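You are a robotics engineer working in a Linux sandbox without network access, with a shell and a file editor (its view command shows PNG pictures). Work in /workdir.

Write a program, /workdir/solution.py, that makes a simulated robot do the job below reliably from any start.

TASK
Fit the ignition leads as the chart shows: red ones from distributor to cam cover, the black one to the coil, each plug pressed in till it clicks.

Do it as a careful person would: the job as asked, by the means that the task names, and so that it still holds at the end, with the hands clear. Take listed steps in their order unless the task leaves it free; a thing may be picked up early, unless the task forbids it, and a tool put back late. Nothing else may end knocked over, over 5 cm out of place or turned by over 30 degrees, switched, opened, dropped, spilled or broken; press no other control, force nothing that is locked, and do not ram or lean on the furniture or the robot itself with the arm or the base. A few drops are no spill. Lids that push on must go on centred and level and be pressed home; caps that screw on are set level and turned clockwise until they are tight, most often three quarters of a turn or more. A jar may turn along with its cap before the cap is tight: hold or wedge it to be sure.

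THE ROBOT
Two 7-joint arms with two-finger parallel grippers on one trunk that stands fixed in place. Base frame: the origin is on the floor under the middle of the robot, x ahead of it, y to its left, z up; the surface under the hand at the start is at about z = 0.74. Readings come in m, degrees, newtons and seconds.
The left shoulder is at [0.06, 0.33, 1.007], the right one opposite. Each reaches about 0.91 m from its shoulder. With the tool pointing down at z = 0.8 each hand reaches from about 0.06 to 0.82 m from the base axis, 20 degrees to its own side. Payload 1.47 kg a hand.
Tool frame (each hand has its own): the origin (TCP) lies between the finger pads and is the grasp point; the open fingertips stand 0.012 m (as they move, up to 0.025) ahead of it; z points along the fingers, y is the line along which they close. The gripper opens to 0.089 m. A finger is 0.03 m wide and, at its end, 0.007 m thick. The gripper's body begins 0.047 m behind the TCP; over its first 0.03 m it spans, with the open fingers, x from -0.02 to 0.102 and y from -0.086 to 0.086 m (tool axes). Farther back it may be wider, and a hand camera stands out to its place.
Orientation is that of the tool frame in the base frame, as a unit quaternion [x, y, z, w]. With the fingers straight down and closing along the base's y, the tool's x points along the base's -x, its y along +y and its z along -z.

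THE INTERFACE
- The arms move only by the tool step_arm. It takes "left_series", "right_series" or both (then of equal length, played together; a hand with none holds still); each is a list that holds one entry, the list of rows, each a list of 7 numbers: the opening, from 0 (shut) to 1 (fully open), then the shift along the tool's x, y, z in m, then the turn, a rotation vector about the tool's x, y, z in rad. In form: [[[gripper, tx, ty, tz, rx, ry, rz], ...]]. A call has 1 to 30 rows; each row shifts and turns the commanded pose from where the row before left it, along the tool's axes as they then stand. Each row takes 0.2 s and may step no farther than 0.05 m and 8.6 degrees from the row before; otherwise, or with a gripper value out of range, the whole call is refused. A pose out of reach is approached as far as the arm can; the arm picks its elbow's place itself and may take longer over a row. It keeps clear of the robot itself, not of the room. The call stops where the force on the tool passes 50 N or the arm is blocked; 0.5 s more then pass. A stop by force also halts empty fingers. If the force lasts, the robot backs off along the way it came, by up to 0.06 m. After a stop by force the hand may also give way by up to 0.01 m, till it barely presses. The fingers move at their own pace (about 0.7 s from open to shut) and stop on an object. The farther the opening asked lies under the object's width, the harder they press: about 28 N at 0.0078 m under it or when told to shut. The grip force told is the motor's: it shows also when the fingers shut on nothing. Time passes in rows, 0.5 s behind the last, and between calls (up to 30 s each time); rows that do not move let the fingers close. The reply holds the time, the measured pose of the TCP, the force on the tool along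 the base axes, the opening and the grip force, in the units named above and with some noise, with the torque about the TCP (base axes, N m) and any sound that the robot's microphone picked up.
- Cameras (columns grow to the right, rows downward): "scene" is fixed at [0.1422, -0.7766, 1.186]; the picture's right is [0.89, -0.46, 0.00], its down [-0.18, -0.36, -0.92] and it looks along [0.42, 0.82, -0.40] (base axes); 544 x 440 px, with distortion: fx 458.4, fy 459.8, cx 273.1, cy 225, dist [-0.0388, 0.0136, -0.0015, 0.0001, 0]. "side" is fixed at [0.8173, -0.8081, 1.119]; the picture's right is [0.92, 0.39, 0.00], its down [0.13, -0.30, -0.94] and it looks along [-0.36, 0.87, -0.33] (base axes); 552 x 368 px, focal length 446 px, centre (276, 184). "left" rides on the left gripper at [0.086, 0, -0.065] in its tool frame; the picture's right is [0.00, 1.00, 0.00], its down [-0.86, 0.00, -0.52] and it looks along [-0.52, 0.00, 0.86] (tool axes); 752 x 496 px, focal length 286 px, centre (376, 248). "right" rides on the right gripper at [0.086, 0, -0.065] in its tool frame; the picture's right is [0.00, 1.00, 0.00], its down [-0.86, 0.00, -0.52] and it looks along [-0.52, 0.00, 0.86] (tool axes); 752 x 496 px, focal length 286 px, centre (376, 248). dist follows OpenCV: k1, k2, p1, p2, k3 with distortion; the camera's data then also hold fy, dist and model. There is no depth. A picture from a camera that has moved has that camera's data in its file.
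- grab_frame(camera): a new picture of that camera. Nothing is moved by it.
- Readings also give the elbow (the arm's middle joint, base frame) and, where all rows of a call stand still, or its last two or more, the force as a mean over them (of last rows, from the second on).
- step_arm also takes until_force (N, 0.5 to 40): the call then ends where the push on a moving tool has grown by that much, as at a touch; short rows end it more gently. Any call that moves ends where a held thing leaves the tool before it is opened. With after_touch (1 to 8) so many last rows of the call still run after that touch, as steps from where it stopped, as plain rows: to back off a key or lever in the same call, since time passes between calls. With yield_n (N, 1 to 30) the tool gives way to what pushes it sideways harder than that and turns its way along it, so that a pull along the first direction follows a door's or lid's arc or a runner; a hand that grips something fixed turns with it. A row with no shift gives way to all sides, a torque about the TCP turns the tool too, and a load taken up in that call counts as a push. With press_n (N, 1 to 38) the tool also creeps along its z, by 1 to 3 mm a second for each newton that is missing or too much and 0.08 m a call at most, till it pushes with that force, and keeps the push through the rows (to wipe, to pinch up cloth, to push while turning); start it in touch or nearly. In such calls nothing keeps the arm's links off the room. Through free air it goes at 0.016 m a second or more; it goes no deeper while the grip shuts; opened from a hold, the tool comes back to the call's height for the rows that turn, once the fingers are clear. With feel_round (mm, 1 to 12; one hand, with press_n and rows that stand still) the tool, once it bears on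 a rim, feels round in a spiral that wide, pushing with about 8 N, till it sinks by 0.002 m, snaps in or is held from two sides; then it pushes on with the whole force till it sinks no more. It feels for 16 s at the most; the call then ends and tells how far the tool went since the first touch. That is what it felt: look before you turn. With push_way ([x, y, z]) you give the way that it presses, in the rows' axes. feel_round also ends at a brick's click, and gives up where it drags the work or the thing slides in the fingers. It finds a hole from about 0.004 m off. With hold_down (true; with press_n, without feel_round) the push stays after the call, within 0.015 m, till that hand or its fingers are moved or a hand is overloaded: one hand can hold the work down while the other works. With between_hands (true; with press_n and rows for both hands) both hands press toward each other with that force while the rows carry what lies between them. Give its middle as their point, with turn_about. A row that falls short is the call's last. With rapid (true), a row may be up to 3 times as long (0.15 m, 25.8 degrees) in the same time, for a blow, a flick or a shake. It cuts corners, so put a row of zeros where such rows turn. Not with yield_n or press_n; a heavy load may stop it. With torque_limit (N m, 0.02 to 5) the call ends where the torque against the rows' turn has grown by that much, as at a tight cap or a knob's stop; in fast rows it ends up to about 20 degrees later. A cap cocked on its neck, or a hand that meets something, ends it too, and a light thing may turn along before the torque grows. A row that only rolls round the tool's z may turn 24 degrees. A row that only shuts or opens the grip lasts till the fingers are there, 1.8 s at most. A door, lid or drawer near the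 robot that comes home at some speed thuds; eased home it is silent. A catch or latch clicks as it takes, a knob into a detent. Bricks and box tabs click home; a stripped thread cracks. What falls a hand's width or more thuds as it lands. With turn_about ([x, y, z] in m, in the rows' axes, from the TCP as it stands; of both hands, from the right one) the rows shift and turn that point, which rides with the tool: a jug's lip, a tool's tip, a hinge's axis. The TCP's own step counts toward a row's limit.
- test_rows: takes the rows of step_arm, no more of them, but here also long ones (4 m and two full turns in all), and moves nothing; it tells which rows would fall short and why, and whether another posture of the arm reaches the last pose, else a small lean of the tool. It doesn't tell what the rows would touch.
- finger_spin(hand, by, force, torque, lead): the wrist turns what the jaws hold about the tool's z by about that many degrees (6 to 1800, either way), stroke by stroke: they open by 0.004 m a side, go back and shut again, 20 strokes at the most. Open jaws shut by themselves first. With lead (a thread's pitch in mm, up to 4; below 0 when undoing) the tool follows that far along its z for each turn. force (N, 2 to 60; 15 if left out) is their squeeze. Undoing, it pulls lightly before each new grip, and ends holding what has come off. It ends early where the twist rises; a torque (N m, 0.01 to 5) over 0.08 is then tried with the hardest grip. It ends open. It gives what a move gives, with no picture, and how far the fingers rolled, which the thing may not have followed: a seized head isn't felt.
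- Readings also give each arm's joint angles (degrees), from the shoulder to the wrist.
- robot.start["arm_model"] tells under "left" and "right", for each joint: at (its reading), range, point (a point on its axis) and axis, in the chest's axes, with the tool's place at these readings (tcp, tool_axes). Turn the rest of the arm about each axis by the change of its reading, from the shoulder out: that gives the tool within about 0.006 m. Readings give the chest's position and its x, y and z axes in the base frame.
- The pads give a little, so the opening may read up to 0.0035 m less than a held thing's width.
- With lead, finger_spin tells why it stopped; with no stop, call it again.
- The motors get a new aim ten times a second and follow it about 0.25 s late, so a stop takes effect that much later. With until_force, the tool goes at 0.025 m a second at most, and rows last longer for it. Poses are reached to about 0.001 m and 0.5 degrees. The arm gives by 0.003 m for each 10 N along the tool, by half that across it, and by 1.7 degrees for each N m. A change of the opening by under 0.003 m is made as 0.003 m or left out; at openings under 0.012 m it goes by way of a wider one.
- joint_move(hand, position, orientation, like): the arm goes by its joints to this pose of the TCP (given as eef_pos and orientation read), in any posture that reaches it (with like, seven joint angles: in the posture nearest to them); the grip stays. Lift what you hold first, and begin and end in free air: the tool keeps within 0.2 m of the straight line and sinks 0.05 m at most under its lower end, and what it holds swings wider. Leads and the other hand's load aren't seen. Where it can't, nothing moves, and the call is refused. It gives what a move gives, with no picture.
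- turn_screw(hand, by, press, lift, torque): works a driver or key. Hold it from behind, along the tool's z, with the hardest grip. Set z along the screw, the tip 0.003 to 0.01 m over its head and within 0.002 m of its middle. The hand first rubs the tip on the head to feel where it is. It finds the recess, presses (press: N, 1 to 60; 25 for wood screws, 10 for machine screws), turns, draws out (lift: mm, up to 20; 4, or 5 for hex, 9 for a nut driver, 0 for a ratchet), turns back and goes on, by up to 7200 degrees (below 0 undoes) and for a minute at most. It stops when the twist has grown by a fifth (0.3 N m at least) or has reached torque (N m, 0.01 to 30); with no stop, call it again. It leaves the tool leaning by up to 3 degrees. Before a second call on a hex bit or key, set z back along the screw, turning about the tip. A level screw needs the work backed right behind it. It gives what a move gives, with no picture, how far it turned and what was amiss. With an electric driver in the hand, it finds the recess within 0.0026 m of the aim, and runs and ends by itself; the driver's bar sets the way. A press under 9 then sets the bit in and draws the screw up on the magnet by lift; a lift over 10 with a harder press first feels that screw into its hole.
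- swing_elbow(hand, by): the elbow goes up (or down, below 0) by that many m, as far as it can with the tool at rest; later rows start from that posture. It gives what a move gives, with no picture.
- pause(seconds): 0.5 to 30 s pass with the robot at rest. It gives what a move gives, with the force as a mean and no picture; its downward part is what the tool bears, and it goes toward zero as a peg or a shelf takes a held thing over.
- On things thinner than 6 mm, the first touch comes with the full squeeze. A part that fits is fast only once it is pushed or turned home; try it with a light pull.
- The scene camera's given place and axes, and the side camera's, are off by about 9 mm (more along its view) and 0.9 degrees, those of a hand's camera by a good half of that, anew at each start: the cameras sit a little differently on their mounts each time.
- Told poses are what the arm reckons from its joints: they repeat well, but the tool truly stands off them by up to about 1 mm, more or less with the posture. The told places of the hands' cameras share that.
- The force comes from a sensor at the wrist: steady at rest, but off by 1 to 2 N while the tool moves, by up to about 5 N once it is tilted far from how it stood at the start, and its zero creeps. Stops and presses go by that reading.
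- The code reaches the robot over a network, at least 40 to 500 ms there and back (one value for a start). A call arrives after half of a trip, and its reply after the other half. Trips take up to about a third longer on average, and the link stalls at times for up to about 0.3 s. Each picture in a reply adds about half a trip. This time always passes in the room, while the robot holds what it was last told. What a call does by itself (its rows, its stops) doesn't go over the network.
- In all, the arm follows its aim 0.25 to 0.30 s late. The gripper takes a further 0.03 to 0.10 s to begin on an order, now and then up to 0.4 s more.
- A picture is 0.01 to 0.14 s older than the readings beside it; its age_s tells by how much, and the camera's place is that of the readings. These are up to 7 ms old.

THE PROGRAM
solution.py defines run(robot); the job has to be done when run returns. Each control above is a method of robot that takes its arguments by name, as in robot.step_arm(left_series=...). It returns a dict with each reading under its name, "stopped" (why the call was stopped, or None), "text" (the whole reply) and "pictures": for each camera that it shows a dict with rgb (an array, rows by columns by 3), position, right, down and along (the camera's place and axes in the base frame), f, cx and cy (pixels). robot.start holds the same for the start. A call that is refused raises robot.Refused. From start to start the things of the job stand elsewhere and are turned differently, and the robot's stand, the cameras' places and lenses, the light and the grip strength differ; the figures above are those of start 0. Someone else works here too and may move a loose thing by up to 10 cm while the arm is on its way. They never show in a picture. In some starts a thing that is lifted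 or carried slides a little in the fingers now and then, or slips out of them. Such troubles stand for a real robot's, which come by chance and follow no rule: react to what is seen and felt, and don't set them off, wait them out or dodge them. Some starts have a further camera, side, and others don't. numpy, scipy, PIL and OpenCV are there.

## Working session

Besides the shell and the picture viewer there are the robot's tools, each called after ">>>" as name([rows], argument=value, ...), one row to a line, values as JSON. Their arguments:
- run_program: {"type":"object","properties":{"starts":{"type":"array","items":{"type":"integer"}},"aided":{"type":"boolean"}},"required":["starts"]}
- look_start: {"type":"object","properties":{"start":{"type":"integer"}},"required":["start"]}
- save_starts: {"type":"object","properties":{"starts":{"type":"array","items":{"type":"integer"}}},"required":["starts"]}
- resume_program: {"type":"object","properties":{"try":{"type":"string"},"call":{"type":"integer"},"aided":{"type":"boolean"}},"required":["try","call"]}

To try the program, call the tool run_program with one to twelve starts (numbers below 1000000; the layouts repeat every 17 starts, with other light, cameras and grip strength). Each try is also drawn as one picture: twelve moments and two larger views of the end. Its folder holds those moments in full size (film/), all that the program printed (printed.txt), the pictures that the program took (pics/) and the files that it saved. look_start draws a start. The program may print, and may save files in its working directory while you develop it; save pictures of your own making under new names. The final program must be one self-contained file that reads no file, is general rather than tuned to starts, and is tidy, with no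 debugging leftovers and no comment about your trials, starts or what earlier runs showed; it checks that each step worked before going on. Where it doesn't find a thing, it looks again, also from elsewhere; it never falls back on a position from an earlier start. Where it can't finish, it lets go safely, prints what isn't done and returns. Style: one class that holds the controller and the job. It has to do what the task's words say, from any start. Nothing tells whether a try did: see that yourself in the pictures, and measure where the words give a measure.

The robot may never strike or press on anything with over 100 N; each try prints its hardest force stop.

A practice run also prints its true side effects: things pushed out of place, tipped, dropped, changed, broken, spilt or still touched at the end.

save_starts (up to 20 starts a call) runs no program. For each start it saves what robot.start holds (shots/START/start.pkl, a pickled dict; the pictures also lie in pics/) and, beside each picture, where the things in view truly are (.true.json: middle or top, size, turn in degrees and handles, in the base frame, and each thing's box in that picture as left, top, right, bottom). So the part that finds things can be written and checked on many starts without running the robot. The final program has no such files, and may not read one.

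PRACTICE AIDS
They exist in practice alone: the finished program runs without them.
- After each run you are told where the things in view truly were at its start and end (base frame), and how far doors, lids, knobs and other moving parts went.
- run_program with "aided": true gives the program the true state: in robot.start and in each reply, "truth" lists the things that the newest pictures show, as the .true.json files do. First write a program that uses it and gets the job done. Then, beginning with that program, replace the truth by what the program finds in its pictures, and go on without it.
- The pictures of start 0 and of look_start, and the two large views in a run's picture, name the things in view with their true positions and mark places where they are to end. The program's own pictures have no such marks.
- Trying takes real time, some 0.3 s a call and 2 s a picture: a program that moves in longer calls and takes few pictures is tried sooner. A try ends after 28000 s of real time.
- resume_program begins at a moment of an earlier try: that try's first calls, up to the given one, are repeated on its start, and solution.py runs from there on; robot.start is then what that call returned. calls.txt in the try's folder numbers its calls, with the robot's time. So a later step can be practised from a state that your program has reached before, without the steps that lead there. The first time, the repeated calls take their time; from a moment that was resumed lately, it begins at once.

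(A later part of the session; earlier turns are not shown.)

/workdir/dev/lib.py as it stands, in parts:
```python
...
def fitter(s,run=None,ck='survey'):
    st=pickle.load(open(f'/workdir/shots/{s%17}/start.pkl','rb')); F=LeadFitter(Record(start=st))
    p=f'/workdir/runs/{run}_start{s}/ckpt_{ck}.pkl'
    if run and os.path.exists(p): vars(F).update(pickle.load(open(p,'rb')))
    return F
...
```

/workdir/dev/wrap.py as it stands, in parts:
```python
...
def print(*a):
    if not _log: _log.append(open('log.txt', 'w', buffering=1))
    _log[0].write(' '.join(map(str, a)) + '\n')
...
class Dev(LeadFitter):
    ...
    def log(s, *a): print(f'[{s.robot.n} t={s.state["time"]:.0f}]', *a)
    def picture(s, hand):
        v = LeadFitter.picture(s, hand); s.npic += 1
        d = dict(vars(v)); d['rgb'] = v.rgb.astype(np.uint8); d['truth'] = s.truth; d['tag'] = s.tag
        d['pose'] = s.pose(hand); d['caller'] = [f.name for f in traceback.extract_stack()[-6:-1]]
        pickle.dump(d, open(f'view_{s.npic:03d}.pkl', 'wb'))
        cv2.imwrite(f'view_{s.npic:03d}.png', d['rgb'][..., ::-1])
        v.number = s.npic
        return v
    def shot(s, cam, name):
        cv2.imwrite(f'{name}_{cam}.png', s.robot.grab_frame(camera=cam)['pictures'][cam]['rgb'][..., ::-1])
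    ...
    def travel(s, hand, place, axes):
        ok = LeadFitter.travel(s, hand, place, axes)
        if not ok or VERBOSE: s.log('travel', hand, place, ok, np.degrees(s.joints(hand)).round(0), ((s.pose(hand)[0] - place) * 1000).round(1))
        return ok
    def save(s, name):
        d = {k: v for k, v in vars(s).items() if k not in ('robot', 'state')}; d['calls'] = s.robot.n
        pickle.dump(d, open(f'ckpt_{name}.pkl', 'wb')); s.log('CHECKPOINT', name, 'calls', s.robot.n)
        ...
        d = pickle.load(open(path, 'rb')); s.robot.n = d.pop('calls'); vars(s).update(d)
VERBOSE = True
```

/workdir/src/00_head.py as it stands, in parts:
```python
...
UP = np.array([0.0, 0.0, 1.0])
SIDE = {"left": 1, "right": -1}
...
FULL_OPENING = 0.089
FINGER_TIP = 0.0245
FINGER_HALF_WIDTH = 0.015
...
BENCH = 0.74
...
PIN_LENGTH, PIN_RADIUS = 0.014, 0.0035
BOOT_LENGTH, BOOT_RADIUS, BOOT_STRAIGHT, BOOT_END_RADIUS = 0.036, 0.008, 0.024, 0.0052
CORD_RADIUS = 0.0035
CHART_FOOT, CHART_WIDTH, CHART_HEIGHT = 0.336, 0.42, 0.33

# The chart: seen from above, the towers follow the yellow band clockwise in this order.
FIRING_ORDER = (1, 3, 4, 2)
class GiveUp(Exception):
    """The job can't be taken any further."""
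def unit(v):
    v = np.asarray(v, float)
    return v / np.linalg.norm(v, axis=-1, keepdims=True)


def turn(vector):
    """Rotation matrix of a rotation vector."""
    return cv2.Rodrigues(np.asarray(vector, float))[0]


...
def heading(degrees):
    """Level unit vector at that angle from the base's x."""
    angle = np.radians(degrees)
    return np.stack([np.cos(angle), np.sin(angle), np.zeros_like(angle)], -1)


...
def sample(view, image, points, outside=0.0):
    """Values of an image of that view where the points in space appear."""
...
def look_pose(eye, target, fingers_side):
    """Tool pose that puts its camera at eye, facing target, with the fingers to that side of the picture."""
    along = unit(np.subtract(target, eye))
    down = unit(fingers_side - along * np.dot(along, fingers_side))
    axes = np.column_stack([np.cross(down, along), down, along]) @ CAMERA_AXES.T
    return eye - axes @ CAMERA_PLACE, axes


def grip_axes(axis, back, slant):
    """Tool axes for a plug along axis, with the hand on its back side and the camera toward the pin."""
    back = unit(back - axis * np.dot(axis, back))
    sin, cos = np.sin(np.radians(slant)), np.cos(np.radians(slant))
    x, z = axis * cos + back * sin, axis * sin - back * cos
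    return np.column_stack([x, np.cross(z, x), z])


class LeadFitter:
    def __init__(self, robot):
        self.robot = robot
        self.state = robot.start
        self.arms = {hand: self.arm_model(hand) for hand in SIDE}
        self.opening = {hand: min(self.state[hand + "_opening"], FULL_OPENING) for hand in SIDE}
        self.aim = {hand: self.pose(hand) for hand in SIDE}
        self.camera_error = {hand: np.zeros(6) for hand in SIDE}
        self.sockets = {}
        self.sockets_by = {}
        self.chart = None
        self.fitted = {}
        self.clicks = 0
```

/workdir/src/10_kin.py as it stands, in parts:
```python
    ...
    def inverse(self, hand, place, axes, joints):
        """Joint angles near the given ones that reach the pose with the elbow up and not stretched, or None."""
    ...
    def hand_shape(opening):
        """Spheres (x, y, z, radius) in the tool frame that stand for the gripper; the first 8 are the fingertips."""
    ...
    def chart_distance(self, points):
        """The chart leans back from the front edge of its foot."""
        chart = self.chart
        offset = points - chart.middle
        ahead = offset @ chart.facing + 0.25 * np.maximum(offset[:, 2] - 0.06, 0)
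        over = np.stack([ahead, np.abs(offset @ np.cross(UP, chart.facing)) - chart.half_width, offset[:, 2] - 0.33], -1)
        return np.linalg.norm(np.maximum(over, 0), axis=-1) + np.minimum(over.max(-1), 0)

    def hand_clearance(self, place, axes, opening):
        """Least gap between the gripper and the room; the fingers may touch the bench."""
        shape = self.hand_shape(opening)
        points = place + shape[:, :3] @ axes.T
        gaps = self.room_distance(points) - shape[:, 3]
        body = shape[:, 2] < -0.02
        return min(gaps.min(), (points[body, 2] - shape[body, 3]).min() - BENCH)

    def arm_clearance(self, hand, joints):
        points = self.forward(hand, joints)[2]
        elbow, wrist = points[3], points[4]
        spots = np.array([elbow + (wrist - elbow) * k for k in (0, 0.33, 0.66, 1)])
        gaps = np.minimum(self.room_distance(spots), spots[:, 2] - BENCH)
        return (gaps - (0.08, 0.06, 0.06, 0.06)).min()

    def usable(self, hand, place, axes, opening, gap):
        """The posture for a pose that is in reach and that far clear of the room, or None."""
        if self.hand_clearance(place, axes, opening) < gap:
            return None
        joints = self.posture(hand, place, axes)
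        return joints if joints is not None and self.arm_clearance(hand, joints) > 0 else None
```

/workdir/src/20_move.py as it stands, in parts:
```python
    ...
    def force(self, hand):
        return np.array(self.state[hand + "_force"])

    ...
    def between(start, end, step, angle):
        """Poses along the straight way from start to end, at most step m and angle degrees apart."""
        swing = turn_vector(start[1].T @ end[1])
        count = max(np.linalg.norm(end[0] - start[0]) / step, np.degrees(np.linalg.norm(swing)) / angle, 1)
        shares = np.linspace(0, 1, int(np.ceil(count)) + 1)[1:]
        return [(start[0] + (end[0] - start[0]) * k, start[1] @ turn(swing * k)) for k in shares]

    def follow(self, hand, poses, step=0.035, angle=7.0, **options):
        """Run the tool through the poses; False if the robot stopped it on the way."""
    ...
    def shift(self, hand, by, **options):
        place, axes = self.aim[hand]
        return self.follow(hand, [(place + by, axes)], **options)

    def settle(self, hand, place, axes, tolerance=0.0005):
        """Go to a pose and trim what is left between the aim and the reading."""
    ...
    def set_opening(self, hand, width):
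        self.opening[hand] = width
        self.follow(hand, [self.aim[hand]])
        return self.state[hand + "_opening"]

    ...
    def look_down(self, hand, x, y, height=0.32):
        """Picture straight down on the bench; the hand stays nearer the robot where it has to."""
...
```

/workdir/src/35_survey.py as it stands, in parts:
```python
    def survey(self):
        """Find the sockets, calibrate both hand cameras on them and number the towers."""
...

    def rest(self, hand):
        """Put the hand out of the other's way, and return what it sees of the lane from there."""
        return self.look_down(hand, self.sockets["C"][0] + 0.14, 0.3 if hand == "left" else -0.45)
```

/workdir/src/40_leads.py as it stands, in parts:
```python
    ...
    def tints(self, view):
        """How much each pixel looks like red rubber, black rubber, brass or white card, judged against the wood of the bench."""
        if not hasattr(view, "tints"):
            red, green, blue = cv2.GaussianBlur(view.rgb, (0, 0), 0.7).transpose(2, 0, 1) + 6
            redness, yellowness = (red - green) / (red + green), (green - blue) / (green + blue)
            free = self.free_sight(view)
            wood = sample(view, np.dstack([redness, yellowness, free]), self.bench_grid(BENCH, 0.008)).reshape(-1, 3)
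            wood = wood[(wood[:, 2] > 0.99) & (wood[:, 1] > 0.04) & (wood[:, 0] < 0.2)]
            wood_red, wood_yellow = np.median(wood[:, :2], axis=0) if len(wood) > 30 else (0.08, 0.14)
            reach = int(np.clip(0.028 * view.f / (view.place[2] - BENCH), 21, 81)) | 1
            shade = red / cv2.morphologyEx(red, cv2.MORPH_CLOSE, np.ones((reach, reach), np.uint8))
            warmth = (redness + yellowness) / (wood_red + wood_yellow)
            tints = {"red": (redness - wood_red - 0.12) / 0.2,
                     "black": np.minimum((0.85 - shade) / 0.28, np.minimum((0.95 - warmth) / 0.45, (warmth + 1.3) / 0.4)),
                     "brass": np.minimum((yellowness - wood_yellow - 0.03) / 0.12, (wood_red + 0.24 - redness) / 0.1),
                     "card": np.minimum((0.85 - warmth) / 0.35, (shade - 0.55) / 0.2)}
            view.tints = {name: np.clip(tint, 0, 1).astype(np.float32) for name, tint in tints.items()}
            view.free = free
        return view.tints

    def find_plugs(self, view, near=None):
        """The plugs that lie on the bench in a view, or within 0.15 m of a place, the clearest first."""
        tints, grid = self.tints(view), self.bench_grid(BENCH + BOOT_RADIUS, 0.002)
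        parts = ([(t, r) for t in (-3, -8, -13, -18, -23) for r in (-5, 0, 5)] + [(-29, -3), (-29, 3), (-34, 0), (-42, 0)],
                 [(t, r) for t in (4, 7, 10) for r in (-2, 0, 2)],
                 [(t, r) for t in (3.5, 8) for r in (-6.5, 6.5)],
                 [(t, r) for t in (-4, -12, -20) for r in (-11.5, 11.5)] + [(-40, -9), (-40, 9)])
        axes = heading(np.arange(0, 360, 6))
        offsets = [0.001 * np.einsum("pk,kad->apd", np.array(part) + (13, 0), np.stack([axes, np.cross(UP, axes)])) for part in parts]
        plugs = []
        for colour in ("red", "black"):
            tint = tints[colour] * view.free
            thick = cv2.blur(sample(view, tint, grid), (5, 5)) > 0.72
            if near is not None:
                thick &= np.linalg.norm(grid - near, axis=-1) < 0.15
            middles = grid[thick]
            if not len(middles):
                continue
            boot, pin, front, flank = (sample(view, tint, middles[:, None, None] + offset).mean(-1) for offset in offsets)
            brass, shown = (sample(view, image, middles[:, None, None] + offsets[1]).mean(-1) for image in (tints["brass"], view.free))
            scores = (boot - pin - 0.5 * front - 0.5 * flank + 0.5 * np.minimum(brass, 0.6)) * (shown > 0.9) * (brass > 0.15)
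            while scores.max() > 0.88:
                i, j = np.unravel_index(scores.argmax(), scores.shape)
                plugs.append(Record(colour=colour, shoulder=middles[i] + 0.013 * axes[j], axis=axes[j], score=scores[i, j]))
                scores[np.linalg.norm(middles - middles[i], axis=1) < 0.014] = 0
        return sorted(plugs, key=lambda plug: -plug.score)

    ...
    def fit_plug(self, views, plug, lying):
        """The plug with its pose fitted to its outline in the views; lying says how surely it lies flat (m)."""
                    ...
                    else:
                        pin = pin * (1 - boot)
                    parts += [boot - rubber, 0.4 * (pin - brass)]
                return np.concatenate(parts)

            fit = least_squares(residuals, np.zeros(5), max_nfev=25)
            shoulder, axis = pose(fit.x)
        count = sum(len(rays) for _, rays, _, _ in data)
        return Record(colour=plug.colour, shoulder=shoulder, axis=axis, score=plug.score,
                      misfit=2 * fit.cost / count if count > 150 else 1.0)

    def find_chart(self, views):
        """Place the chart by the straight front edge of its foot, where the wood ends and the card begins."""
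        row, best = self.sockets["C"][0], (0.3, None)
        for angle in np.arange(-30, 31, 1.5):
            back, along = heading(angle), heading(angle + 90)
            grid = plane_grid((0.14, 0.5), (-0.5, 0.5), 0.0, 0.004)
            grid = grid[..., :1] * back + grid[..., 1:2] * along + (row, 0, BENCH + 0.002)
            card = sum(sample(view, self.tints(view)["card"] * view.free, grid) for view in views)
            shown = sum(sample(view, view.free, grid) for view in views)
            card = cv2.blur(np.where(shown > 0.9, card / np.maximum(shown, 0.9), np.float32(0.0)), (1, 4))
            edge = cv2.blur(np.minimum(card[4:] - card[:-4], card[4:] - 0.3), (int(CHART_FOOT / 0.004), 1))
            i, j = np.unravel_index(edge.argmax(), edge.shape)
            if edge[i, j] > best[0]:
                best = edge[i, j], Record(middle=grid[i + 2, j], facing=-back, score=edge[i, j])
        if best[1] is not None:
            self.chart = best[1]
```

View /workdir/v/m1.png

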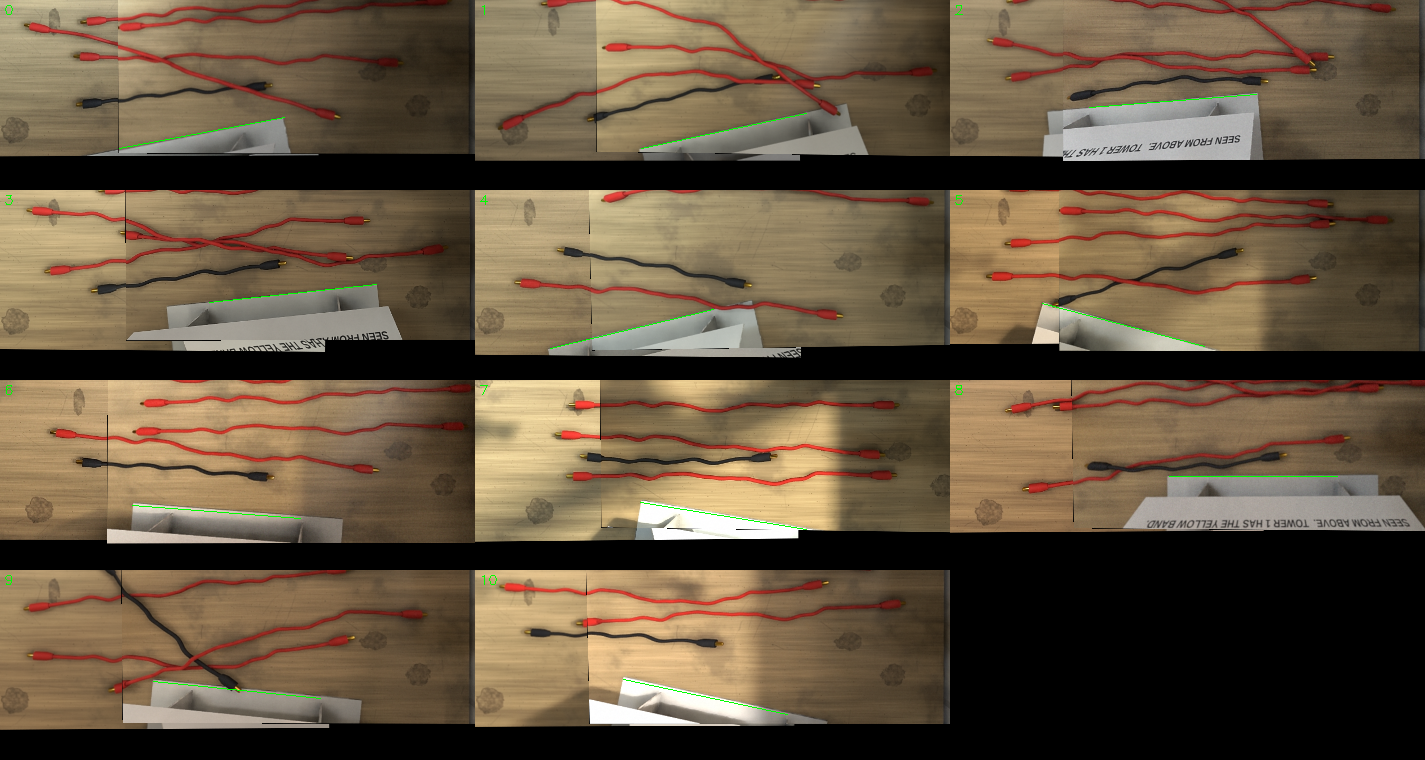

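```bash
cd /workdir; python3 - <<'E'
p='/workdir/src/00_head.py'; s=open(p).read()
s=s.replace("CHART_FOOT, CHART_WIDTH, CHART_HEIGHT = 0.336, 0.42, 0.33\n","LEAD_LENGTH = {\"red\": 0.625, \"black\": 0.365}\nCHART_WIDTH, CHART_HEIGHT = 0.42, 0.33\n")
s=s.replace("        self.chart = None\n","        self.wood = {hand: (0.08, 0.14) for hand in SIDE}\n        self.chart = None\n")
open(p,'w').write(s)
p='/workdir/src/10_kin.py'; s=open(p).read()
s=s.replace("0.25 * np.maximum(offset[:, 2] - 0.06, 0)","0.3 * np.maximum(offset[:, 2] - 0.06, 0)")
s=s.replace("over = np.stack([ahead, np.abs(offset @ np.cross(UP, chart.facing)) - chart.half_width, offset[:, 2] - 0.33], -1)",
"beside = np.abs(offset @ np.cross(UP, chart.facing)) - CHART_WIDTH / 2 - 0.005\n        over = np.stack([ahead, beside, offset[:, 2] - CHART_HEIGHT], -1)")
open(p,'w').write(s)
p='/workdir/src/40_leads.py'; s=open(p).read()
s=s.replace('''            edge = cv2.blur(np.minimum(card[4:] - card[:-4], card[4:] - 0.3), (int(CHART_FOOT / 0.004), 1))
''','''            edge = np.where(shown[4:] > 0.9, np.minimum(card[4:] - card[:-4], card[4:] - 0.3), np.float32(0.15))
            edge = cv2.blur(edge, (int(CHART_WIDTH / 0.004), 1))
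''')
s=s.replace("facing=-back, score=edge[i, j])","facing=-back)")
s=s.replace('''            wood_red, wood_yellow = np.median(wood[:, :2], axis=0) if len(wood) > 30 else (0.08, 0.14)
''','''            if len(wood) > 200:
                self.wood[view.hand] = np.median(wood[:, :2], axis=0)
            wood_red, wood_yellow = self.wood[view.hand]
''')
open(p,'w').write(s)
E
cat > src/50_drag.py <<'E'
    # ------------------------------------------------------------------ gripping and dragging on the bench

    @staticmethod
    def finger_points(opening):
        """Points in the tool frame that fill the space that the fingers' ends sweep as they shut."""
        beside = np.arange(0.002, opening / 2 + 0.0101, 0.002)
        return np.array(list(itertools.product(np.linspace(-0.017, 0.017, 9), np.r_[beside, -beside], (0.008, 0.016, FINGER_TIP))))

    def clutter(self, views, plug, place, axes, opening):
        """Share of the fingers' way that other leads lie in."""
        points = place + self.finger_points(opening) @ axes.T
        points = points[points[:, 2] < BENCH + 0.013]
        points[:, 2] = BENCH + 0.005
        points = points[np.abs((points - plug.shoulder) @ unit(np.cross(UP, plug.axis))) > plug.radius + 0.004]
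        worst = 0.0
        for view in views:
            tints = self.tints(view)
            worst = max(worst, np.mean(sample(view, np.maximum(tints["red"], tints["black"]) * view.free, points) > 0.7))
        return worst

    def plan_drag_grip(self, hand, plug, views, goal=None):
        """The best grip for moving a lead by that plug or piece of cord; with goal, one that also serves there."""
        options, level = [], unit(plug.axis * (1, 1, 0))
        for slant, yaw, roll, flip, behind in itertools.product((40, 20, 0, 55), (0, -20, 20, -40, 40), (0, -10, 10), (1, -1), (0.014, 0.022)):
            if plug.radius < BOOT_RADIUS and roll:
                continue
            cost = abs(slant - 40) / 60 + (yaw / 30) ** 2 + abs(roll) / 12 + (flip < 0) * 0.8 + (behind > 0.02) * 0.2
            options.append((cost, slant, yaw, roll, flip, behind))
        best = None
        for cost, slant, yaw, roll, flip, behind in sorted(options):
            if best is not None and cost > best.cost:
                break
            way = flip * turn(UP * np.radians(yaw)) @ level
            axes = turn(way * np.radians(roll)) @ grip_axes(way, UP, slant)
            opening = 2 * plug.radius + 0.011 + 0.0004 * abs(yaw)
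            place = plug.shoulder - behind * level - way * 0.009 * slant / 55
            place -= np.cross(UP, way) * (axes[:, 2] @ np.cross(UP, way)) * 0.02
            place[2] = BENCH - (self.hand_shape(opening)[:8, :3] @ axes[2]).min()
            if self.usable(hand, place, axes, opening, 0.005) is None:
                continue
            cost += 12 * self.clutter(views, plug, place, axes, opening)
            grip = Record(place=place, axes=axes, opening=opening, cost=cost)
            if (best is None or cost < best.cost) and self.usable(hand, place + 0.05 * UP, axes, opening + 0.01, 0.004) is not None:
                if goal is None or self.usable(hand, *self.carried(grip, plug, *goal), opening, 0.01) is not None:
                    best = grip
        return best

    @staticmethod
    def carried(grip, plug, shoulder, axis, lift=0.0):
        """Tool pose at which that grip has moved the plug over the bench to a new place and direction."""
        spin = turn(UP * (np.arctan2(axis[1], axis[0]) - np.arctan2(plug.axis[1], plug.axis[0])))
        place = np.r_[shoulder[:2], plug.shoulder[2] + lift] + spin @ (grip.place - plug.shoulder)
        return place, spin @ grip.axes

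    def take(self, hand, plug, views, plan):
        """Go to a plug, look at it again from close by and shut the fingers on it. Returns plug and grip, or None."""
        grip = plan(plug, views)
        for _ in range(3):
            if grip is None:
                return None
            self.opening[hand] = grip.opening + 0.01
            self.set_opening(hand, self.opening[hand])
            if not self.travel(hand, grip.place + 0.05 * UP, grip.axes):
                return None
            view = self.picture(hand)
            seen = self.find_again(view, plug)
            if seen is None:
                return None
            views = [view] + (views if np.linalg.norm(seen.shoulder - plug.shoulder) < 0.008 else [])
            plug, last, grip = seen, grip, plan(seen, views)
            if grip is not None and np.linalg.norm(grip.place - last.place) < 0.012 and np.trace(grip.axes.T @ last.axes) > 2.8:
                break
        else:
            return None
        self.opening[hand] = grip.opening
        self.settle(hand, grip.place + 0.016 * UP, grip.axes)
        self.shift(hand, -0.02 * UP, step=0.003, until_force=3.5)
        if self.pose(hand)[0][2] < grip.place[2] + 0.004:
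            self.follow(hand, [(self.pose(hand)[0] + 0.0008 * UP, grip.axes)])
            if self.set_opening(hand, 0.0) > 0.004:
                grip.place = self.pose(hand)[0]
                return plug, grip
        self.let_go(hand, grip.opening)
        return None

    def find_again(self, view, plug):
        """The same plug in a closer view, or None."""
        if plug.radius < BOOT_RADIUS:
            pieces = self.find_cords(view, plug.shoulder, 0.015)
            return min(pieces, key=lambda piece: np.linalg.norm(piece.shoulder - plug.shoulder), default=None)
        alike = [other for other in self.find_plugs(view, plug.shoulder) if other.colour == plug.colour and other.axis @ plug.axis > 0.5]
        if not alike:
            return None
        return self.fit_plug([view], min(alike, key=lambda other: np.linalg.norm(other.shoulder - plug.shoulder)), 0.0001)

    def let_go(self, hand, opening):
        self.set_opening(hand, opening)
        self.shift(hand, 0.05 * UP)

    def holding(self, hand):
        return self.state[hand + "_opening"] > 0.004

    def drag(self, hand, plug, views, route, must_arrive=False):
        """Pull a lead by a plug along a route of (place, direction), as far as the arm can follow. True if it moved."""
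        taken = self.take(hand, plug, views, lambda seen, sights: self.plan_drag_grip(hand, seen, sights, route[-1] if must_arrive else None))
        if taken is None:
            return False
        plug, grip = taken
        poses, joints = [(grip.place + DRAG_HEIGHT * UP, grip.axes)], self.joints(hand)
        steps = []
        for pose in (self.carried(grip, plug, *stop, DRAG_HEIGHT) for stop in route):
            steps += self.between((steps or poses)[-1], pose, 0.025, 6)
        for place, axes in steps:
            place = self.pushed_clear(place, axes, grip.opening)
            joints = None if place is None else self.inverse(hand, place, axes, joints)
            if joints is None or self.arm_clearance(hand, joints) < 0:
                break
            poses.append((place, axes))
        self.follow(hand, poses, step=0.045, angle=8)
        self.shift(hand, (0.003 - DRAG_HEIGHT) * UP, step=0.006, until_force=4)
        self.let_go(hand, grip.opening + 0.004)
        return len(poses) > 2

    def pushed_clear(self, place, axes, opening):
        """The place, shifted across the lane as little as keeps the hand clear of the room, or None."""
        for aside in (0, 0.01, -0.01, 0.02, -0.02, 0.03, -0.03, 0.045, -0.045):
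            if self.hand_clearance(place + (aside, 0, 0), axes, opening) > 0.007:
                return place + (aside, 0, 0)
        return None

E
cat > src/60_insert.py <<'E'
    # ------------------------------------------------------------------ fitting one plug

    def plan_fit_grip(self, hand, plug):
        """A slanted grip on the boot of a lying plug that leaves the pin and the boot's front free."""
        level = unit(plug.axis * (1, 1, 0))
        for slant in (57, 52, 47):
            axes = grip_axes(level, UP, slant)
            corners = np.array([(-FINGER_HALF_WIDTH, 0, FINGER_TIP), (FINGER_HALF_WIDTH, 0, FINGER_TIP)]) @ axes.T
            place = plug.shoulder - level * (corners[1] @ level + 0.0012)
            place[2] = BENCH - corners[0, 2]
            if all(self.usable(hand, place + UP * up, axes, 0.036, 0.008) is not None for up in (0, 0.05)):
                return Record(place=place, axes=axes, opening=0.03, slant=slant)
        return None

    def fit_end(self, hand, plug, views, name):
        """Pick a plug up and press it into the named socket. True once it has clicked."""
        taken = self.take(hand, plug, views, lambda seen, _: self.plan_fit_grip(hand, seen))
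        if taken is None:
            return False
        plug, grip = taken
        held = Record(colour=plug.colour, axis=grip.axes.T @ unit(plug.axis * (1, 1, 0)) * (1, 0, 1),
                      shoulder=grip.axes.T @ (np.r_[plug.shoulder[:2], BENCH + BOOT_RADIUS] - grip.place) * (1, 0, 1))
        held.axis = unit(held.axis)
        self.held = held
        self.tag = "gripped"
        self.picture(hand)
        upright = grip_axes(-UP, np.array([1.0, 0, 0]), grip.slant)
        socket = self.sockets_by[hand][name]
        route = self.plan_carry(hand, grip, held, socket, upright)
        self.follow(hand, route[:1], step=0.02)
        self.tag = "lifted"
        self.picture(hand)
        self.follow(hand, route[1:-1], step=0.025, angle=6)
        self.tag = "upright"
        self.picture(hand)
        self.follow(hand, route[-1:], step=0.025, angle=6)
        self.tag = "over"
        self.picture(hand)
        self.tag = ""
        if not self.holding(hand):
            self.let_go(hand, 0.04)
            return False
        done = self.insert(hand, held, socket, upright)
        if done:
            self.fitted[name] = plug.colour
        self.set_opening(hand, 0.024)
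        place = self.aim[hand][0]
        self.follow(hand, [(place + (0.012, 0, 0.012), upright), (place + (0.07, 0, 0.03), upright),
                           (place + (0.11, 0.07 * SIDE[hand], 0.03), upright)], step=0.02)
        return done

    def plan_carry(self, hand, grip, held, socket, upright):
        """Poses that lift the plug, stand it up over the lane and bring it over the socket."""
        level = unit(grip.axes @ held.axis * (1, 1, 0))
        standing = grip_axes(-UP, level, grip.slant)
        start = grip.place + grip.axes @ held.shoulder
        over = socket + (PIN_LENGTH + 0.045) * UP
        beside = np.r_[socket[0] + 0.09, over[1:]]
        first = np.r_[start[:2] + np.clip(beside[:2] - start[:2], -0.06, 0.06), BENCH + 0.11]
        stops = [(start + 0.03 * UP, grip.axes), (first, standing), (beside, upright), (over, upright)]
        return [(shoulder - axes @ held.shoulder, axes) for shoulder, axes in stops]

    def insert(self, hand, held, socket, axes):
        """Find the hole with light touches round the aim and press the plug home. True if it clicked."""
        level = socket - axes @ (held.shoulder + PIN_LENGTH * held.axis)
        for ahead, aside in ((0, 0), (2.4, 0), (-2.4, 0), (0, 2.2), (0, -2.2), (4.6, 0), (-4.6, 0), (2.6, 2.4), (-2.6, 2.4),
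                             (2.6, -2.4), (-2.6, -2.4)):
            self.settle(hand, level + 0.001 * np.array([ahead, aside, 5]), axes)
            self.follow(hand, [self.aim[hand]] * 3)
            idle = self.force(hand)
            self.shift(hand, -0.016 * UP, step=0.0015, until_force=7)
            self.log("probe", ahead, aside, (self.pose(hand)[0] - level) * 1000, self.force(hand) - idle)
            if level[2] - self.pose(hand)[0][2] > 0.0033:
                return self.press_home(hand, level[2], idle)
            self.follow(hand, [(self.pose(hand)[0] + 0.006 * UP, axes)])
        return False

    def press_home(self, hand, level, idle):
        """Press straight down in short steps, easing off any side load, till the click and a firm seat."""
        clicks = self.clicks
        self.follow(hand, [(self.pose(hand)[0] - 0.003 * UP, self.aim[hand][1])])
        for _ in range(24):
            load, depth = self.force(hand) - idle, level - self.pose(hand)[0][2]
            self.log("  press", round(depth * 1000, 1), load, self.clicks - clicks)
            if load[2] > (16 if self.clicks > clicks else 33) or depth > PIN_LENGTH + 0.007:
                break
            self.shift(hand, np.r_[np.clip(0.0002 * load[:2], -0.001, 0.001), -0.0015])
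        self.follow(hand, [(self.pose(hand)[0] + 0.0005 * UP, self.aim[hand][1])])
        return self.clicks > clicks

E
cat > src/70_job.py <<'E'
    # ------------------------------------------------------------------ the job

    def lane(self, y):
        """A place on the line behind the row along which a lead is laid out before it is fitted."""
        row = self.sockets["C"][0]
        return np.array([min(row + 0.18, max(row + 0.15, 0.6)), y, BENCH + BOOT_RADIUS])

    def scan(self, hand, y, x=None):
        """Look down on the lane at y; returns the views and the plugs seen."""
        self.set_opening(hand, FULL_OPENING)
        view = self.look_down(hand, self.sockets["C"][0] + 0.15 if x is None else x, y)
        if view is None:
            return [], []
        return [view], self.find_plugs(view)

    def park_leads(self):
        """Pull the leads out of their heap one by one, and lay them side by side on the free bench to the right."""
        row, parked = self.sockets["C"][0], 0
        left = self.picture("left")
        for _ in range(16):
            views, plugs = self.scan("right", -0.25)
            if self.chart is None:
                self.find_chart(views + [left])
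            ends = [plug for plug in plugs if plug.axis[1] < 0.3 and plug.shoulder[1] > -0.6]
            grips = [(self.plan_drag_grip("right", plug, views), plug) for plug in ends]
            self.log("ends", [(plug.colour, plug.shoulder[:2].round(3).tolist(), grip and round(grip.cost, 1)) for grip, plug in grips])
            grips = [(grip.cost + 12 * plug.shoulder[0], plug) for grip, plug in grips if grip is not None]
            if not grips:
                return
            plug = min(grips, key=lambda pair: pair[0])[1]
            x = max(row - 0.07, 0.27) + 0.045 * (parked % 5)
            gate = np.array([np.clip(plug.shoulder[0], row + 0.1, row + 0.2), min(plug.shoulder[1], self.sockets["coil"][1]) - 0.15, 0])
            end = np.array([x, -1.08, 0])
            parked += self.drag("right", plug, views, [(gate, heading(-90)), ((gate + 3 * end) / 4 - (0.02, 0, 0), heading(-85)), (end, heading(-80))])

    def lay_out(self, colour):
        """Bring a lead of that colour into the lane; returns its right plug, ready to be picked, and the views of it."""
        goal = self.sockets["C"][1] + (0.37 if colour == "red" else 0.03)
        for _ in range(10):
            views, plugs = self.scan("left", 0.2)
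            hand, heads = "left", [plug for plug in plugs if plug.colour == colour and plug.axis[1] > 0 and plug.shoulder[1] > -0.12]
            if not heads or colour == "black":
                self.rest("left")
                for y in (-0.25, -0.6):
                    views, plugs = self.scan("right", y, self.sockets["C"][0] + (0.15 if y > -0.4 else 0.03))
                    hand, heads = "right", [plug for plug in plugs if plug.colour == colour and plug.axis[1] > 0]
                    if heads:
                        break
            if not heads:
                continue
            head = max(heads, key=lambda plug: plug.shoulder[1] + plug.shoulder[0])
            self.log("head", hand, head.shoulder, head.axis)
            if head.shoulder[1] < goal - 0.05:
                stop = min(goal, 0.06) if hand == "right" else goal
                route = [(self.lane(max(head.shoulder[1] + 0.05, -0.32)), heading(80)), (self.lane(stop), heading(90))]
                self.drag(hand, head, views, route, must_arrive=hand == "left")
                self.rest(hand)
                continue
            self.rest("left")
            views, plugs = self.scan("right", head.shoulder[1] - LEAD_LENGTH[colour])
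            tails = [plug for plug in plugs if plug.colour == colour and plug.axis[1] < 0
                     and abs(np.linalg.norm(plug.shoulder - head.shoulder) - LEAD_LENGTH[colour]) < 0.1]
            self.log("tails", [(plug.shoulder, plug.axis) for plug in tails])
            if tails:
                if self.plan_fit_grip("right", tails[0]) is not None:
                    return tails[0], views
                self.drag("right", tails[0], views, [(self.lane(goal - LEAD_LENGTH[colour] - 0.02), heading(-90))])
            self.rest("right")
        raise GiveUp(f"no {colour} lead could be laid out")

    def fit_lead(self, colour, first, second):
        for _ in range(5):
            if first not in self.fitted:
                self.fit_end("right", *self.lay_out(colour), first)
                self.rest("right")
            if first in self.fitted:
                self.save(first)
                self.shot("scene", first)
                if colour == "black":
                    return
                views, plugs = self.scan("left", 0.3)
                plugs = [plug for plug in plugs if plug.colour == colour]
                self.log("free end", [(plug.shoulder, plug.axis) for plug in plugs])
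                if plugs and self.fit_end("left", plugs[0], views, second):
                    self.rest("left")
                    self.save(second)
                    self.shot("scene", second)
                    return
        raise GiveUp(f"the {colour} lead from {first} to {second} is not fitted")

E
python3 - <<'E'
p='/workdir/src/00_head.py'; s=open(p).read()
s=s.replace("# The chart: seen","DRAG_HEIGHT = 0.022\n\n# The chart: seen")
open(p,'w').write(s)
p='/workdir/src/40_leads.py'; s=open(p).read()
s=s.replace("axis=axes[j], score=scores[i, j]))","axis=axes[j], radius=BOOT_RADIUS, score=scores[i, j]))")
s=s.replace("axis=axis, score=plug.score,","axis=axis, radius=BOOT_RADIUS, score=plug.score,")
open(p,'w').write(s)
p='/workdir/src/35_survey.py'; s=open(p).read()
a=s.index("    def rest")
s=s[:a]+'''    def rest(self, hand):
        """Put the hand out of the other's way."""
        x, y = self.sockets["C"][0] + 0.15, 0.3 if hand == "left" else -0.47
        place, axes = look_pose(np.array([x, y, BENCH + 0.32]), (x, y, BENCH), heading(180))
        if np.linalg.norm(place - self.aim[hand][0]) > 0.01 and not self.travel(hand, place, axes):
            self.shift(hand, 0.05 * UP)

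'''
open(p,'w').write(s)
p='/workdir/dev/wrap.py'; s=open(p).read()
s=s.replace("d['pose'] = s.pose(hand);","d['pose'] = s.pose(hand); d['held'] = getattr(s, 'held', None);")
s=s.replace("        v.number = s.npic\n","        v.number = s.npic; s.log('pic', s.npic, hand, s.tag)\n")
s=s.replace("VERBOSE = True","""    def take(s, hand, plug, views, plan):
        r = LeadFitter.take(s, hand, plug, views, plan)
        s.log('take', hand, plug.colour, plug.shoulder, r and (r[0].shoulder, r[0].axis, round(getattr(r[0], 'misfit', 0), 3), r[1].place, round(getattr(r[1], 'cost', 0), 2)), 'opening', s.state[hand + '_opening'])
        return r
    def let_go(s, hand, opening):
        s.log('let go', hand, s.pose(hand)[0], 'opening', s.state[hand + '_opening'])
        LeadFitter.let_go(s, hand, opening)
VERBOSE = False""")
open(p,'w').write(s)
E
cat > dev/m_a.py <<'E'
def run(robot):
    F = Dev(robot)
    try:
        F.survey(); F.save('survey')
        F.park_leads(); F.save('parked'); F.shot('scene', 'parked')
        F.fit_lead('red', 'T1', 'S1')
        F.fit_lead('red', 'T2', 'S2')
        F.fit_lead('black', 'coil', 'C')
    except Exception:
        print(traceback.format_exc())
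E
./build.sh dev/m_a.py
cat > dev/t9.py <<'E'
exec(open('dev/lib.py').read())
for s in [0,2,3,5,6,8,9,10,13,14,16]:
    F=fitter(s,'010'); V=views(F,'010',s)
    W=[v for v in V if v.tag=='lane'][::2]; F.find_chart(W); t=time.time(); o=[]
    for p in F.find_plugs(W[0]):
        if p.axis[1]<0.3:
            g=F.plan_drag_grip('right',p,W[:1]); o.append((p.colour[0],p.shoulder[:2].round(2).tolist(),g and round(float(g.cost),1)))
    print(s,F.chart.middle[:2],o,round(time.time()-t,1))
    print('    fit', [F.plan_fit_grip(h,Record(shoulder=F.lane(F.sockets['C'][1]+dy),axis=heading(a))) is not None for h,dy,a in(('right',-.255,-90),('right',-.255,-105),('left',.48,70),('left',.48,90))],
     [F.usable('right' if n[0]!='S' else 'left',F.sockets[n]+(0.0185,0,0.03+u),grip_axes(-UP,heading(0),57),0.016,-0.01) is not None for n in('T1','T3','coil','S1','S4') for u in (0,.06)])
E
python3 dev/t9.py
```

```text
1144 solution.py
0 [ 0.7939 -0.0892] [('r', [0.56, -0.28], 0.0), ('r', [0.57, -0.19], 2.8), ('r', [0.63, -0.29], 0.0), ('b', [0.72, -0.28], 0.0), ('r', [0.57, -0.39], 0.0)] 0.4
    fit [True, True, True, True] [True, True, True, True, True, True, True, True, True, True]
2 [0.8243 0.0874] [('r', [0.52, -0.18], 1.8), ('r', [0.58, -0.3], 0.0), ('r', [0.66, -0.17], 0.0), ('r', [0.82, -0.39], 0.0), ('b', [0.81, -0.21], 0.4)] 0.2
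    fit [True, True, False, True] [True, True, True, True, True, True, True, True, True, True]
3 [ 0.7269 -0.0482] [('r', [0.52, -0.32], 0.0), ('r', [0.67, -0.33], 0.0), ('r', [0.6, -0.36], 0.0), ('b', [0.71, -0.19], None), ('r', [0.5, -0.2], 1.5)] 0.3
    fit [True, True, True, True] [True, True, True, True, True, True, True, True, True, True]
5 [0.781  0.0931] [('r', [0.57, -0.24], 0.0), ('r', [0.61, -0.38], 0.0), ('r', [0.73, -0.35], 0.0), ('r', [0.65, -0.2], 1.8), ('b', [0.77, -0.25], 0.0)] 0.4
    fit [True, True, False, True] [True, True, True, True, True, True, True, True, True, True]
6 [ 0.8426 -0.1006] [('r', [0.54, -0.3], 0.4), ('r', [0.59, -0.18], 0.6), ('r', [0.75, -0.36], 0.3), ('b', [0.69, -0.27], 0.0)] 0.2
    fit [True, True, False, True] [True, True, True, True, True, True, True, True, True, True]
8 [ 0.7011 -0.0646] [('r', [0.41, -0.33], 0.0), ('r', [0.46, -0.21], 0.0), ('r', [0.52, -0.33], 0.0), ('r', [0.59, -0.36], 0.0), ('b', [0.64, -0.23], None)] 0.2
    fit [True, True, True, True] [True, True, True, True, True, True, True, True, True, True]
9 [0.8377 0.0233] [('b', [0.73, -0.28], 0.3), ('r', [0.62, -0.15], 0.0), ('r', [0.67, -0.34], 0.0), ('r', [0.67, -0.16], 3.0)] 0.4
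    fit [True, True, False, True] [True, True, True, True, True, True, True, True, True, True]
10 [0.6982 0.0885] [('r', [0.47, -0.25], 0.0), ('r', [0.53, -0.28], 0.0), ('r', [0.61, -0.25], 0.0), ('b', [0.57, -0.23], 0.0), ('r', [0.39, -0.22], 0.7)] 0.2
    fit [True, True, True, True] [True, True, True, True, True, True, True, True, True, True]
13 [0.6587 0.196 ] [('r', [0.52, -0.32], 0.0), ('r', [0.68, -0.29], 0.1), ('r', [0.42, -0.12], None), ('b', [0.63, -0.16], 0.9), ('r', [0.52, -0.23], 1.6)] 0.4
    fit [True, True, True, True] [True, True, True, True, True, True, True, True, True, True]
14 [0.6651 0.0643] [('r', [0.4, -0.22], 0.5), ('r', [0.5, -0.39], 0.0), ('r', [0.59, -0.38], 0.0), ('r', [0.65, -0.22], 0.8), ('b', [0.4, -0.25], 1.4)] 0.3
    fit [True, True, True, True] [True, True, True, True, True, True, True, True, True, True]
16 [0.8313 0.0459] [('r', [0.53, -0.29], 0.8), ('r', [0.67, -0.23], 0.0), ('r', [0.6, -0.39], 0.0), ('b', [0.69, -0.33], 0.0)] 0.1
    fit [True, True, False, True] [True, True, True, True, True, True, True, True, True, True]
```

>>> run_program(starts=[10,0,5,14], aided=true)

```text
start 10: the program ran to its end; ended at 281 s after 207 calls; force stops 0; side effects: none; picture: runs/011_start10/film.png
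truly, at the start (base frame, m): red ignition lead middle [0.398, 0.098, 0.744]; red plug middle [0.404, 0.401, 0.748], turned -5.0 degrees; red plug middle [0.392, -0.205, 0.748], turned -4.0 degrees; red ignition lead middle [0.469, 0.065, 0.744]; red plug middle [0.468, 0.368, 0.748], turned -6.0 degrees; red plug middle [0.469, -0.238, 0.748], turned -3.0 degrees; red ignition lead middle [0.547, 0.038, 0.744]; red plug middle [0.565, 0.34, 0.748], turned -178.0 degrees; red plug middle [0.527, -0.264, 0.748], turned -11.0 degrees; red ignition lead middle [0.611, 0.061, 0.744]; red plug middle [0.606, 0.363, 0.748], turned -1.0 degrees; red plug middle [0.608, -0.242, 0.748], turned -179.0 degrees; black ignition lead middle [0.579, -0.043, 0.744]; black plug middle [0.571, 0.13, 0.748], turned -172.0 degrees; black plug middle [0.571, -0.216, 0.748], turned -23.0 degrees
truly, at the end (base frame, m): red ignition lead middle [0.293, -0.703, 0.744]; red plug middle [0.338, -0.403, 0.748], turned -8.0 degrees; red plug middle [0.277, -1.004, 0.748], turned -175.0 degrees; red ignition lead middle [0.328, -0.769, 0.744]; red plug middle [0.377, -0.47, 0.748], turned -10.0 degrees; red plug middle [0.312, -1.07, 0.748], turned -174.0 degrees; red ignition lead middle [0.376, -0.769, 0.744]; red plug middle [0.433, -0.472, 0.748], turned 2.0 degrees; red plug middle [0.357, -1.068, 0.748], turned -173.0 degrees; red ignition lead middle [0.34, 0.192, 0.891]; red plug middle [0.518, 0.317, 0.752], turned 127.0 degrees; red plug middle [0.298, 0.017, 0.851], turned 0.0 degrees; black ignition lead middle [0.396, -0.897, 0.744]; black plug middle [0.403, -0.724, 0.748], turned -114.0 degrees; black plug middle [0.408, -1.069, 0.748], turned -168.0 degrees; ignition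 chart middle [0.773, 0.076, 0.904], turned -100.0 degrees

start 0: the program ran to its end; ended at 340 s after 216 calls; force stops 0; side effects: none; picture: runs/011_start0/film.png
truly, at the start (base frame, m): red ignition lead middle [0.649, -0.08, 0.755]; red plug middle [0.743, 0.207, 0.749], turned 164.0 degrees; red plug middle [0.575, -0.374, 0.748], turned -12.0 degrees; red ignition lead middle [0.547, 0.122, 0.744]; red plug middle [0.521, 0.424, 0.748], turned -2.0 degrees; red plug middle [0.572, -0.18, 0.748], turned 2.0 degrees; red ignition lead middle [0.532, 0.038, 0.744]; red plug middle [0.5, 0.339, 0.748], turned -141.0 degrees; red plug middle [0.562, -0.263, 0.748], turned -2.0 degrees; red ignition lead middle [0.634, 0.027, 0.744]; red plug middle [0.641, 0.329, 0.748], turned 175.0 degrees; red plug middle [0.632, -0.277, 0.748], turned 0.0 degrees; black ignition lead middle [0.705, -0.1, 0.744]; black plug middle [0.688, 0.072, 0.748], turned -174.0 degrees; black plug middle [0.724, -0.272, 0.748], turned 4.0 degrees
truly, at the end (base frame, m): red ignition lead middle [0.332, -0.921, 0.747]; red plug middle [0.429, -0.69, 0.749], turned -62.0 degrees; red plug middle [0.443, -1.17, 0.749], turned -136.0 degrees; red ignition lead middle [0.459, -0.77, 0.744]; red plug middle [0.506, -0.47, 0.748], turned 0.0 degrees; red plug middle [0.43, -1.071, 0.748], turned -180.0 degrees; red ignition lead middle [0.365, -0.77, 0.744]; red plug middle [0.436, -0.476, 0.748], turned -16.0 degrees; red plug middle [0.344, -1.07, 0.748], turned -174.0 degrees; red ignition lead middle [0.44, 0.093, 0.893]; red plug middle [0.613, 0.228, 0.752], turned 126.0 degrees; red plug middle [0.398, -0.083, 0.851], turned 1.0 degrees;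 black ignition lead middle [0.523, -0.837, 0.744]; black plug middle [0.535, -0.665, 0.748], turned -43.0 degrees; black plug middle [0.52, -1.01, 0.748], turned -177.0 degrees

start 5: the program ran to its end; ended at 254 s after 186 calls; force stops 0; side effects: none; picture: runs/011_start5/film.png
truly, at the start (base frame, m): red ignition lead middle [0.563, 0.075, 0.744]; red plug middle [0.556, 0.378, 0.748], turned -2.0 degrees; red plug middle [0.57, -0.228, 0.748], turned -1.0 degrees; red ignition lead middle [0.657, -0.069, 0.748]; red plug middle [0.698, 0.229, 0.748], turned 171.0 degrees; red plug middle [0.61, -0.368, 0.748], turned 175.0 degrees; red ignition lead middle [0.671, -0.036, 0.744]; red plug middle [0.628, 0.263, 0.748], turned 0.0 degrees; red plug middle [0.727, -0.334, 0.748], turned 6.0 degrees; red ignition lead middle [0.686, 0.115, 0.747]; red plug middle [0.684, 0.414, 0.748], turned 11.0 degrees; red plug middle [0.656, -0.185, 0.748], turned -175.0 degrees; black ignition lead middle [0.739, -0.072, 0.744]; black plug middle [0.714, 0.099, 0.748], turned -146.0 degrees; black plug middle [0.765, -0.243, 0.748], turned -156.0 degrees
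truly, at the end (base frame, m): red ignition lead middle [0.412, -0.769, 0.744]; red plug middle [0.468, -0.471, 0.748], turned -11.0 degrees; red plug middle [0.393, -1.069, 0.748], turned -173.0 degrees; red ignition lead middle [0.478, -0.767, 0.745]; red plug middle [0.54, -0.47, 0.75], turned -123.0 degrees; red plug middle [0.438, -1.067, 0.748], turned 177.0 degrees; red ignition lead middle [0.584, -0.476, 0.744]; red plug middle [0.511, -0.219, 0.748], turned 174.0 degrees; red plug middle [0.811, -0.556, 0.748], turned -71.0 degrees; red ignition lead middle [0.467, -0.011, 0.831]; red plug middle [0.599, 0.176, 0.749], turned 176.0 degrees; red plug middle [0.447, -0.083, 0.852], turned -169.0 degrees; black ignition lead middle [0.506, -0.804, 0.744]; black plug middle [0.529, -0.633, 0.748], turned -29.0 degrees; black plug middle [0.505, -0.976, 0.748], turned -172.0 degrees; ignition chart middle [0.857, 0.102, 0.904], turned -84.0 degrees

start 14: the program ran to its end; ended at 281 s after 189 calls; force stops 0; side effects: none; picture: runs/011_start14/film.png
truly, at the start (base frame, m): red ignition lead middle [0.457, -0.074, 0.744]; red plug middle [0.421, 0.227, 0.748], turned 5.0 degrees; red plug middle [0.493, -0.374, 0.748], turned -168.0 degrees; red ignition lead middle [0.399, 0.096, 0.744]; red plug middle [0.386, 0.399, 0.748], turned -172.0 degrees; red plug middle [0.403, -0.207, 0.748], turned -178.0 degrees; red ignition lead middle [0.597, -0.066, 0.744]; red plug middle [0.56, 0.232, 0.748], turned 14.0 degrees; red plug middle [0.589, -0.367, 0.748], turned 177.0 degrees; red ignition lead middle [0.558, 0.079, 0.75]; red plug middle [0.509, 0.374, 0.748], turned 178.0 degrees; red plug middle [0.65, -0.209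, 0.749], turned -31.0 degrees; black ignition lead middle [0.534, -0.119, 0.749]; black plug middle [0.645, 0.013, 0.749], turned -40.0 degrees; black plug middle [0.409, -0.239, 0.748], turned 132.0 degrees
truly, at the end (base frame, m): red ignition lead middle [0.358, -0.771, 0.746]; red plug middle [0.354, -0.469, 0.748], turned -1.0 degrees; red plug middle [0.402, -1.069, 0.749], turned -146.0 degrees; red ignition lead middle [0.28, -0.769, 0.744]; red plug middle [0.328, -0.47, 0.748], turned -10.0 degrees; red plug middle [0.267, -1.069, 0.748], turned -172.0 degrees; red ignition lead middle [0.342, 0.091, 0.89]; red plug middle [0.519, 0.222, 0.752], turned 130.0 degrees; red plug middle [0.298, -0.083, 0.852], turned -2.0 degrees; red ignition lead middle [0.39, -0.764, 0.744]; red plug middle [0.456, -0.469, 0.748], turned -16.0 degrees; red plug middle [0.356, -1.065, 0.748], turned 177.0 degrees; black ignition lead middle [0.293, -0.897, 0.744]; black plug middle [0.294, -0.724, 0.748], turned -10.0 degrees; black plug middle [0.301, -1.07, 0.748], turned -173.0 degrees; ignition chart middle [0.741, 0.055, 0.904], turned -96.0 degrees
```

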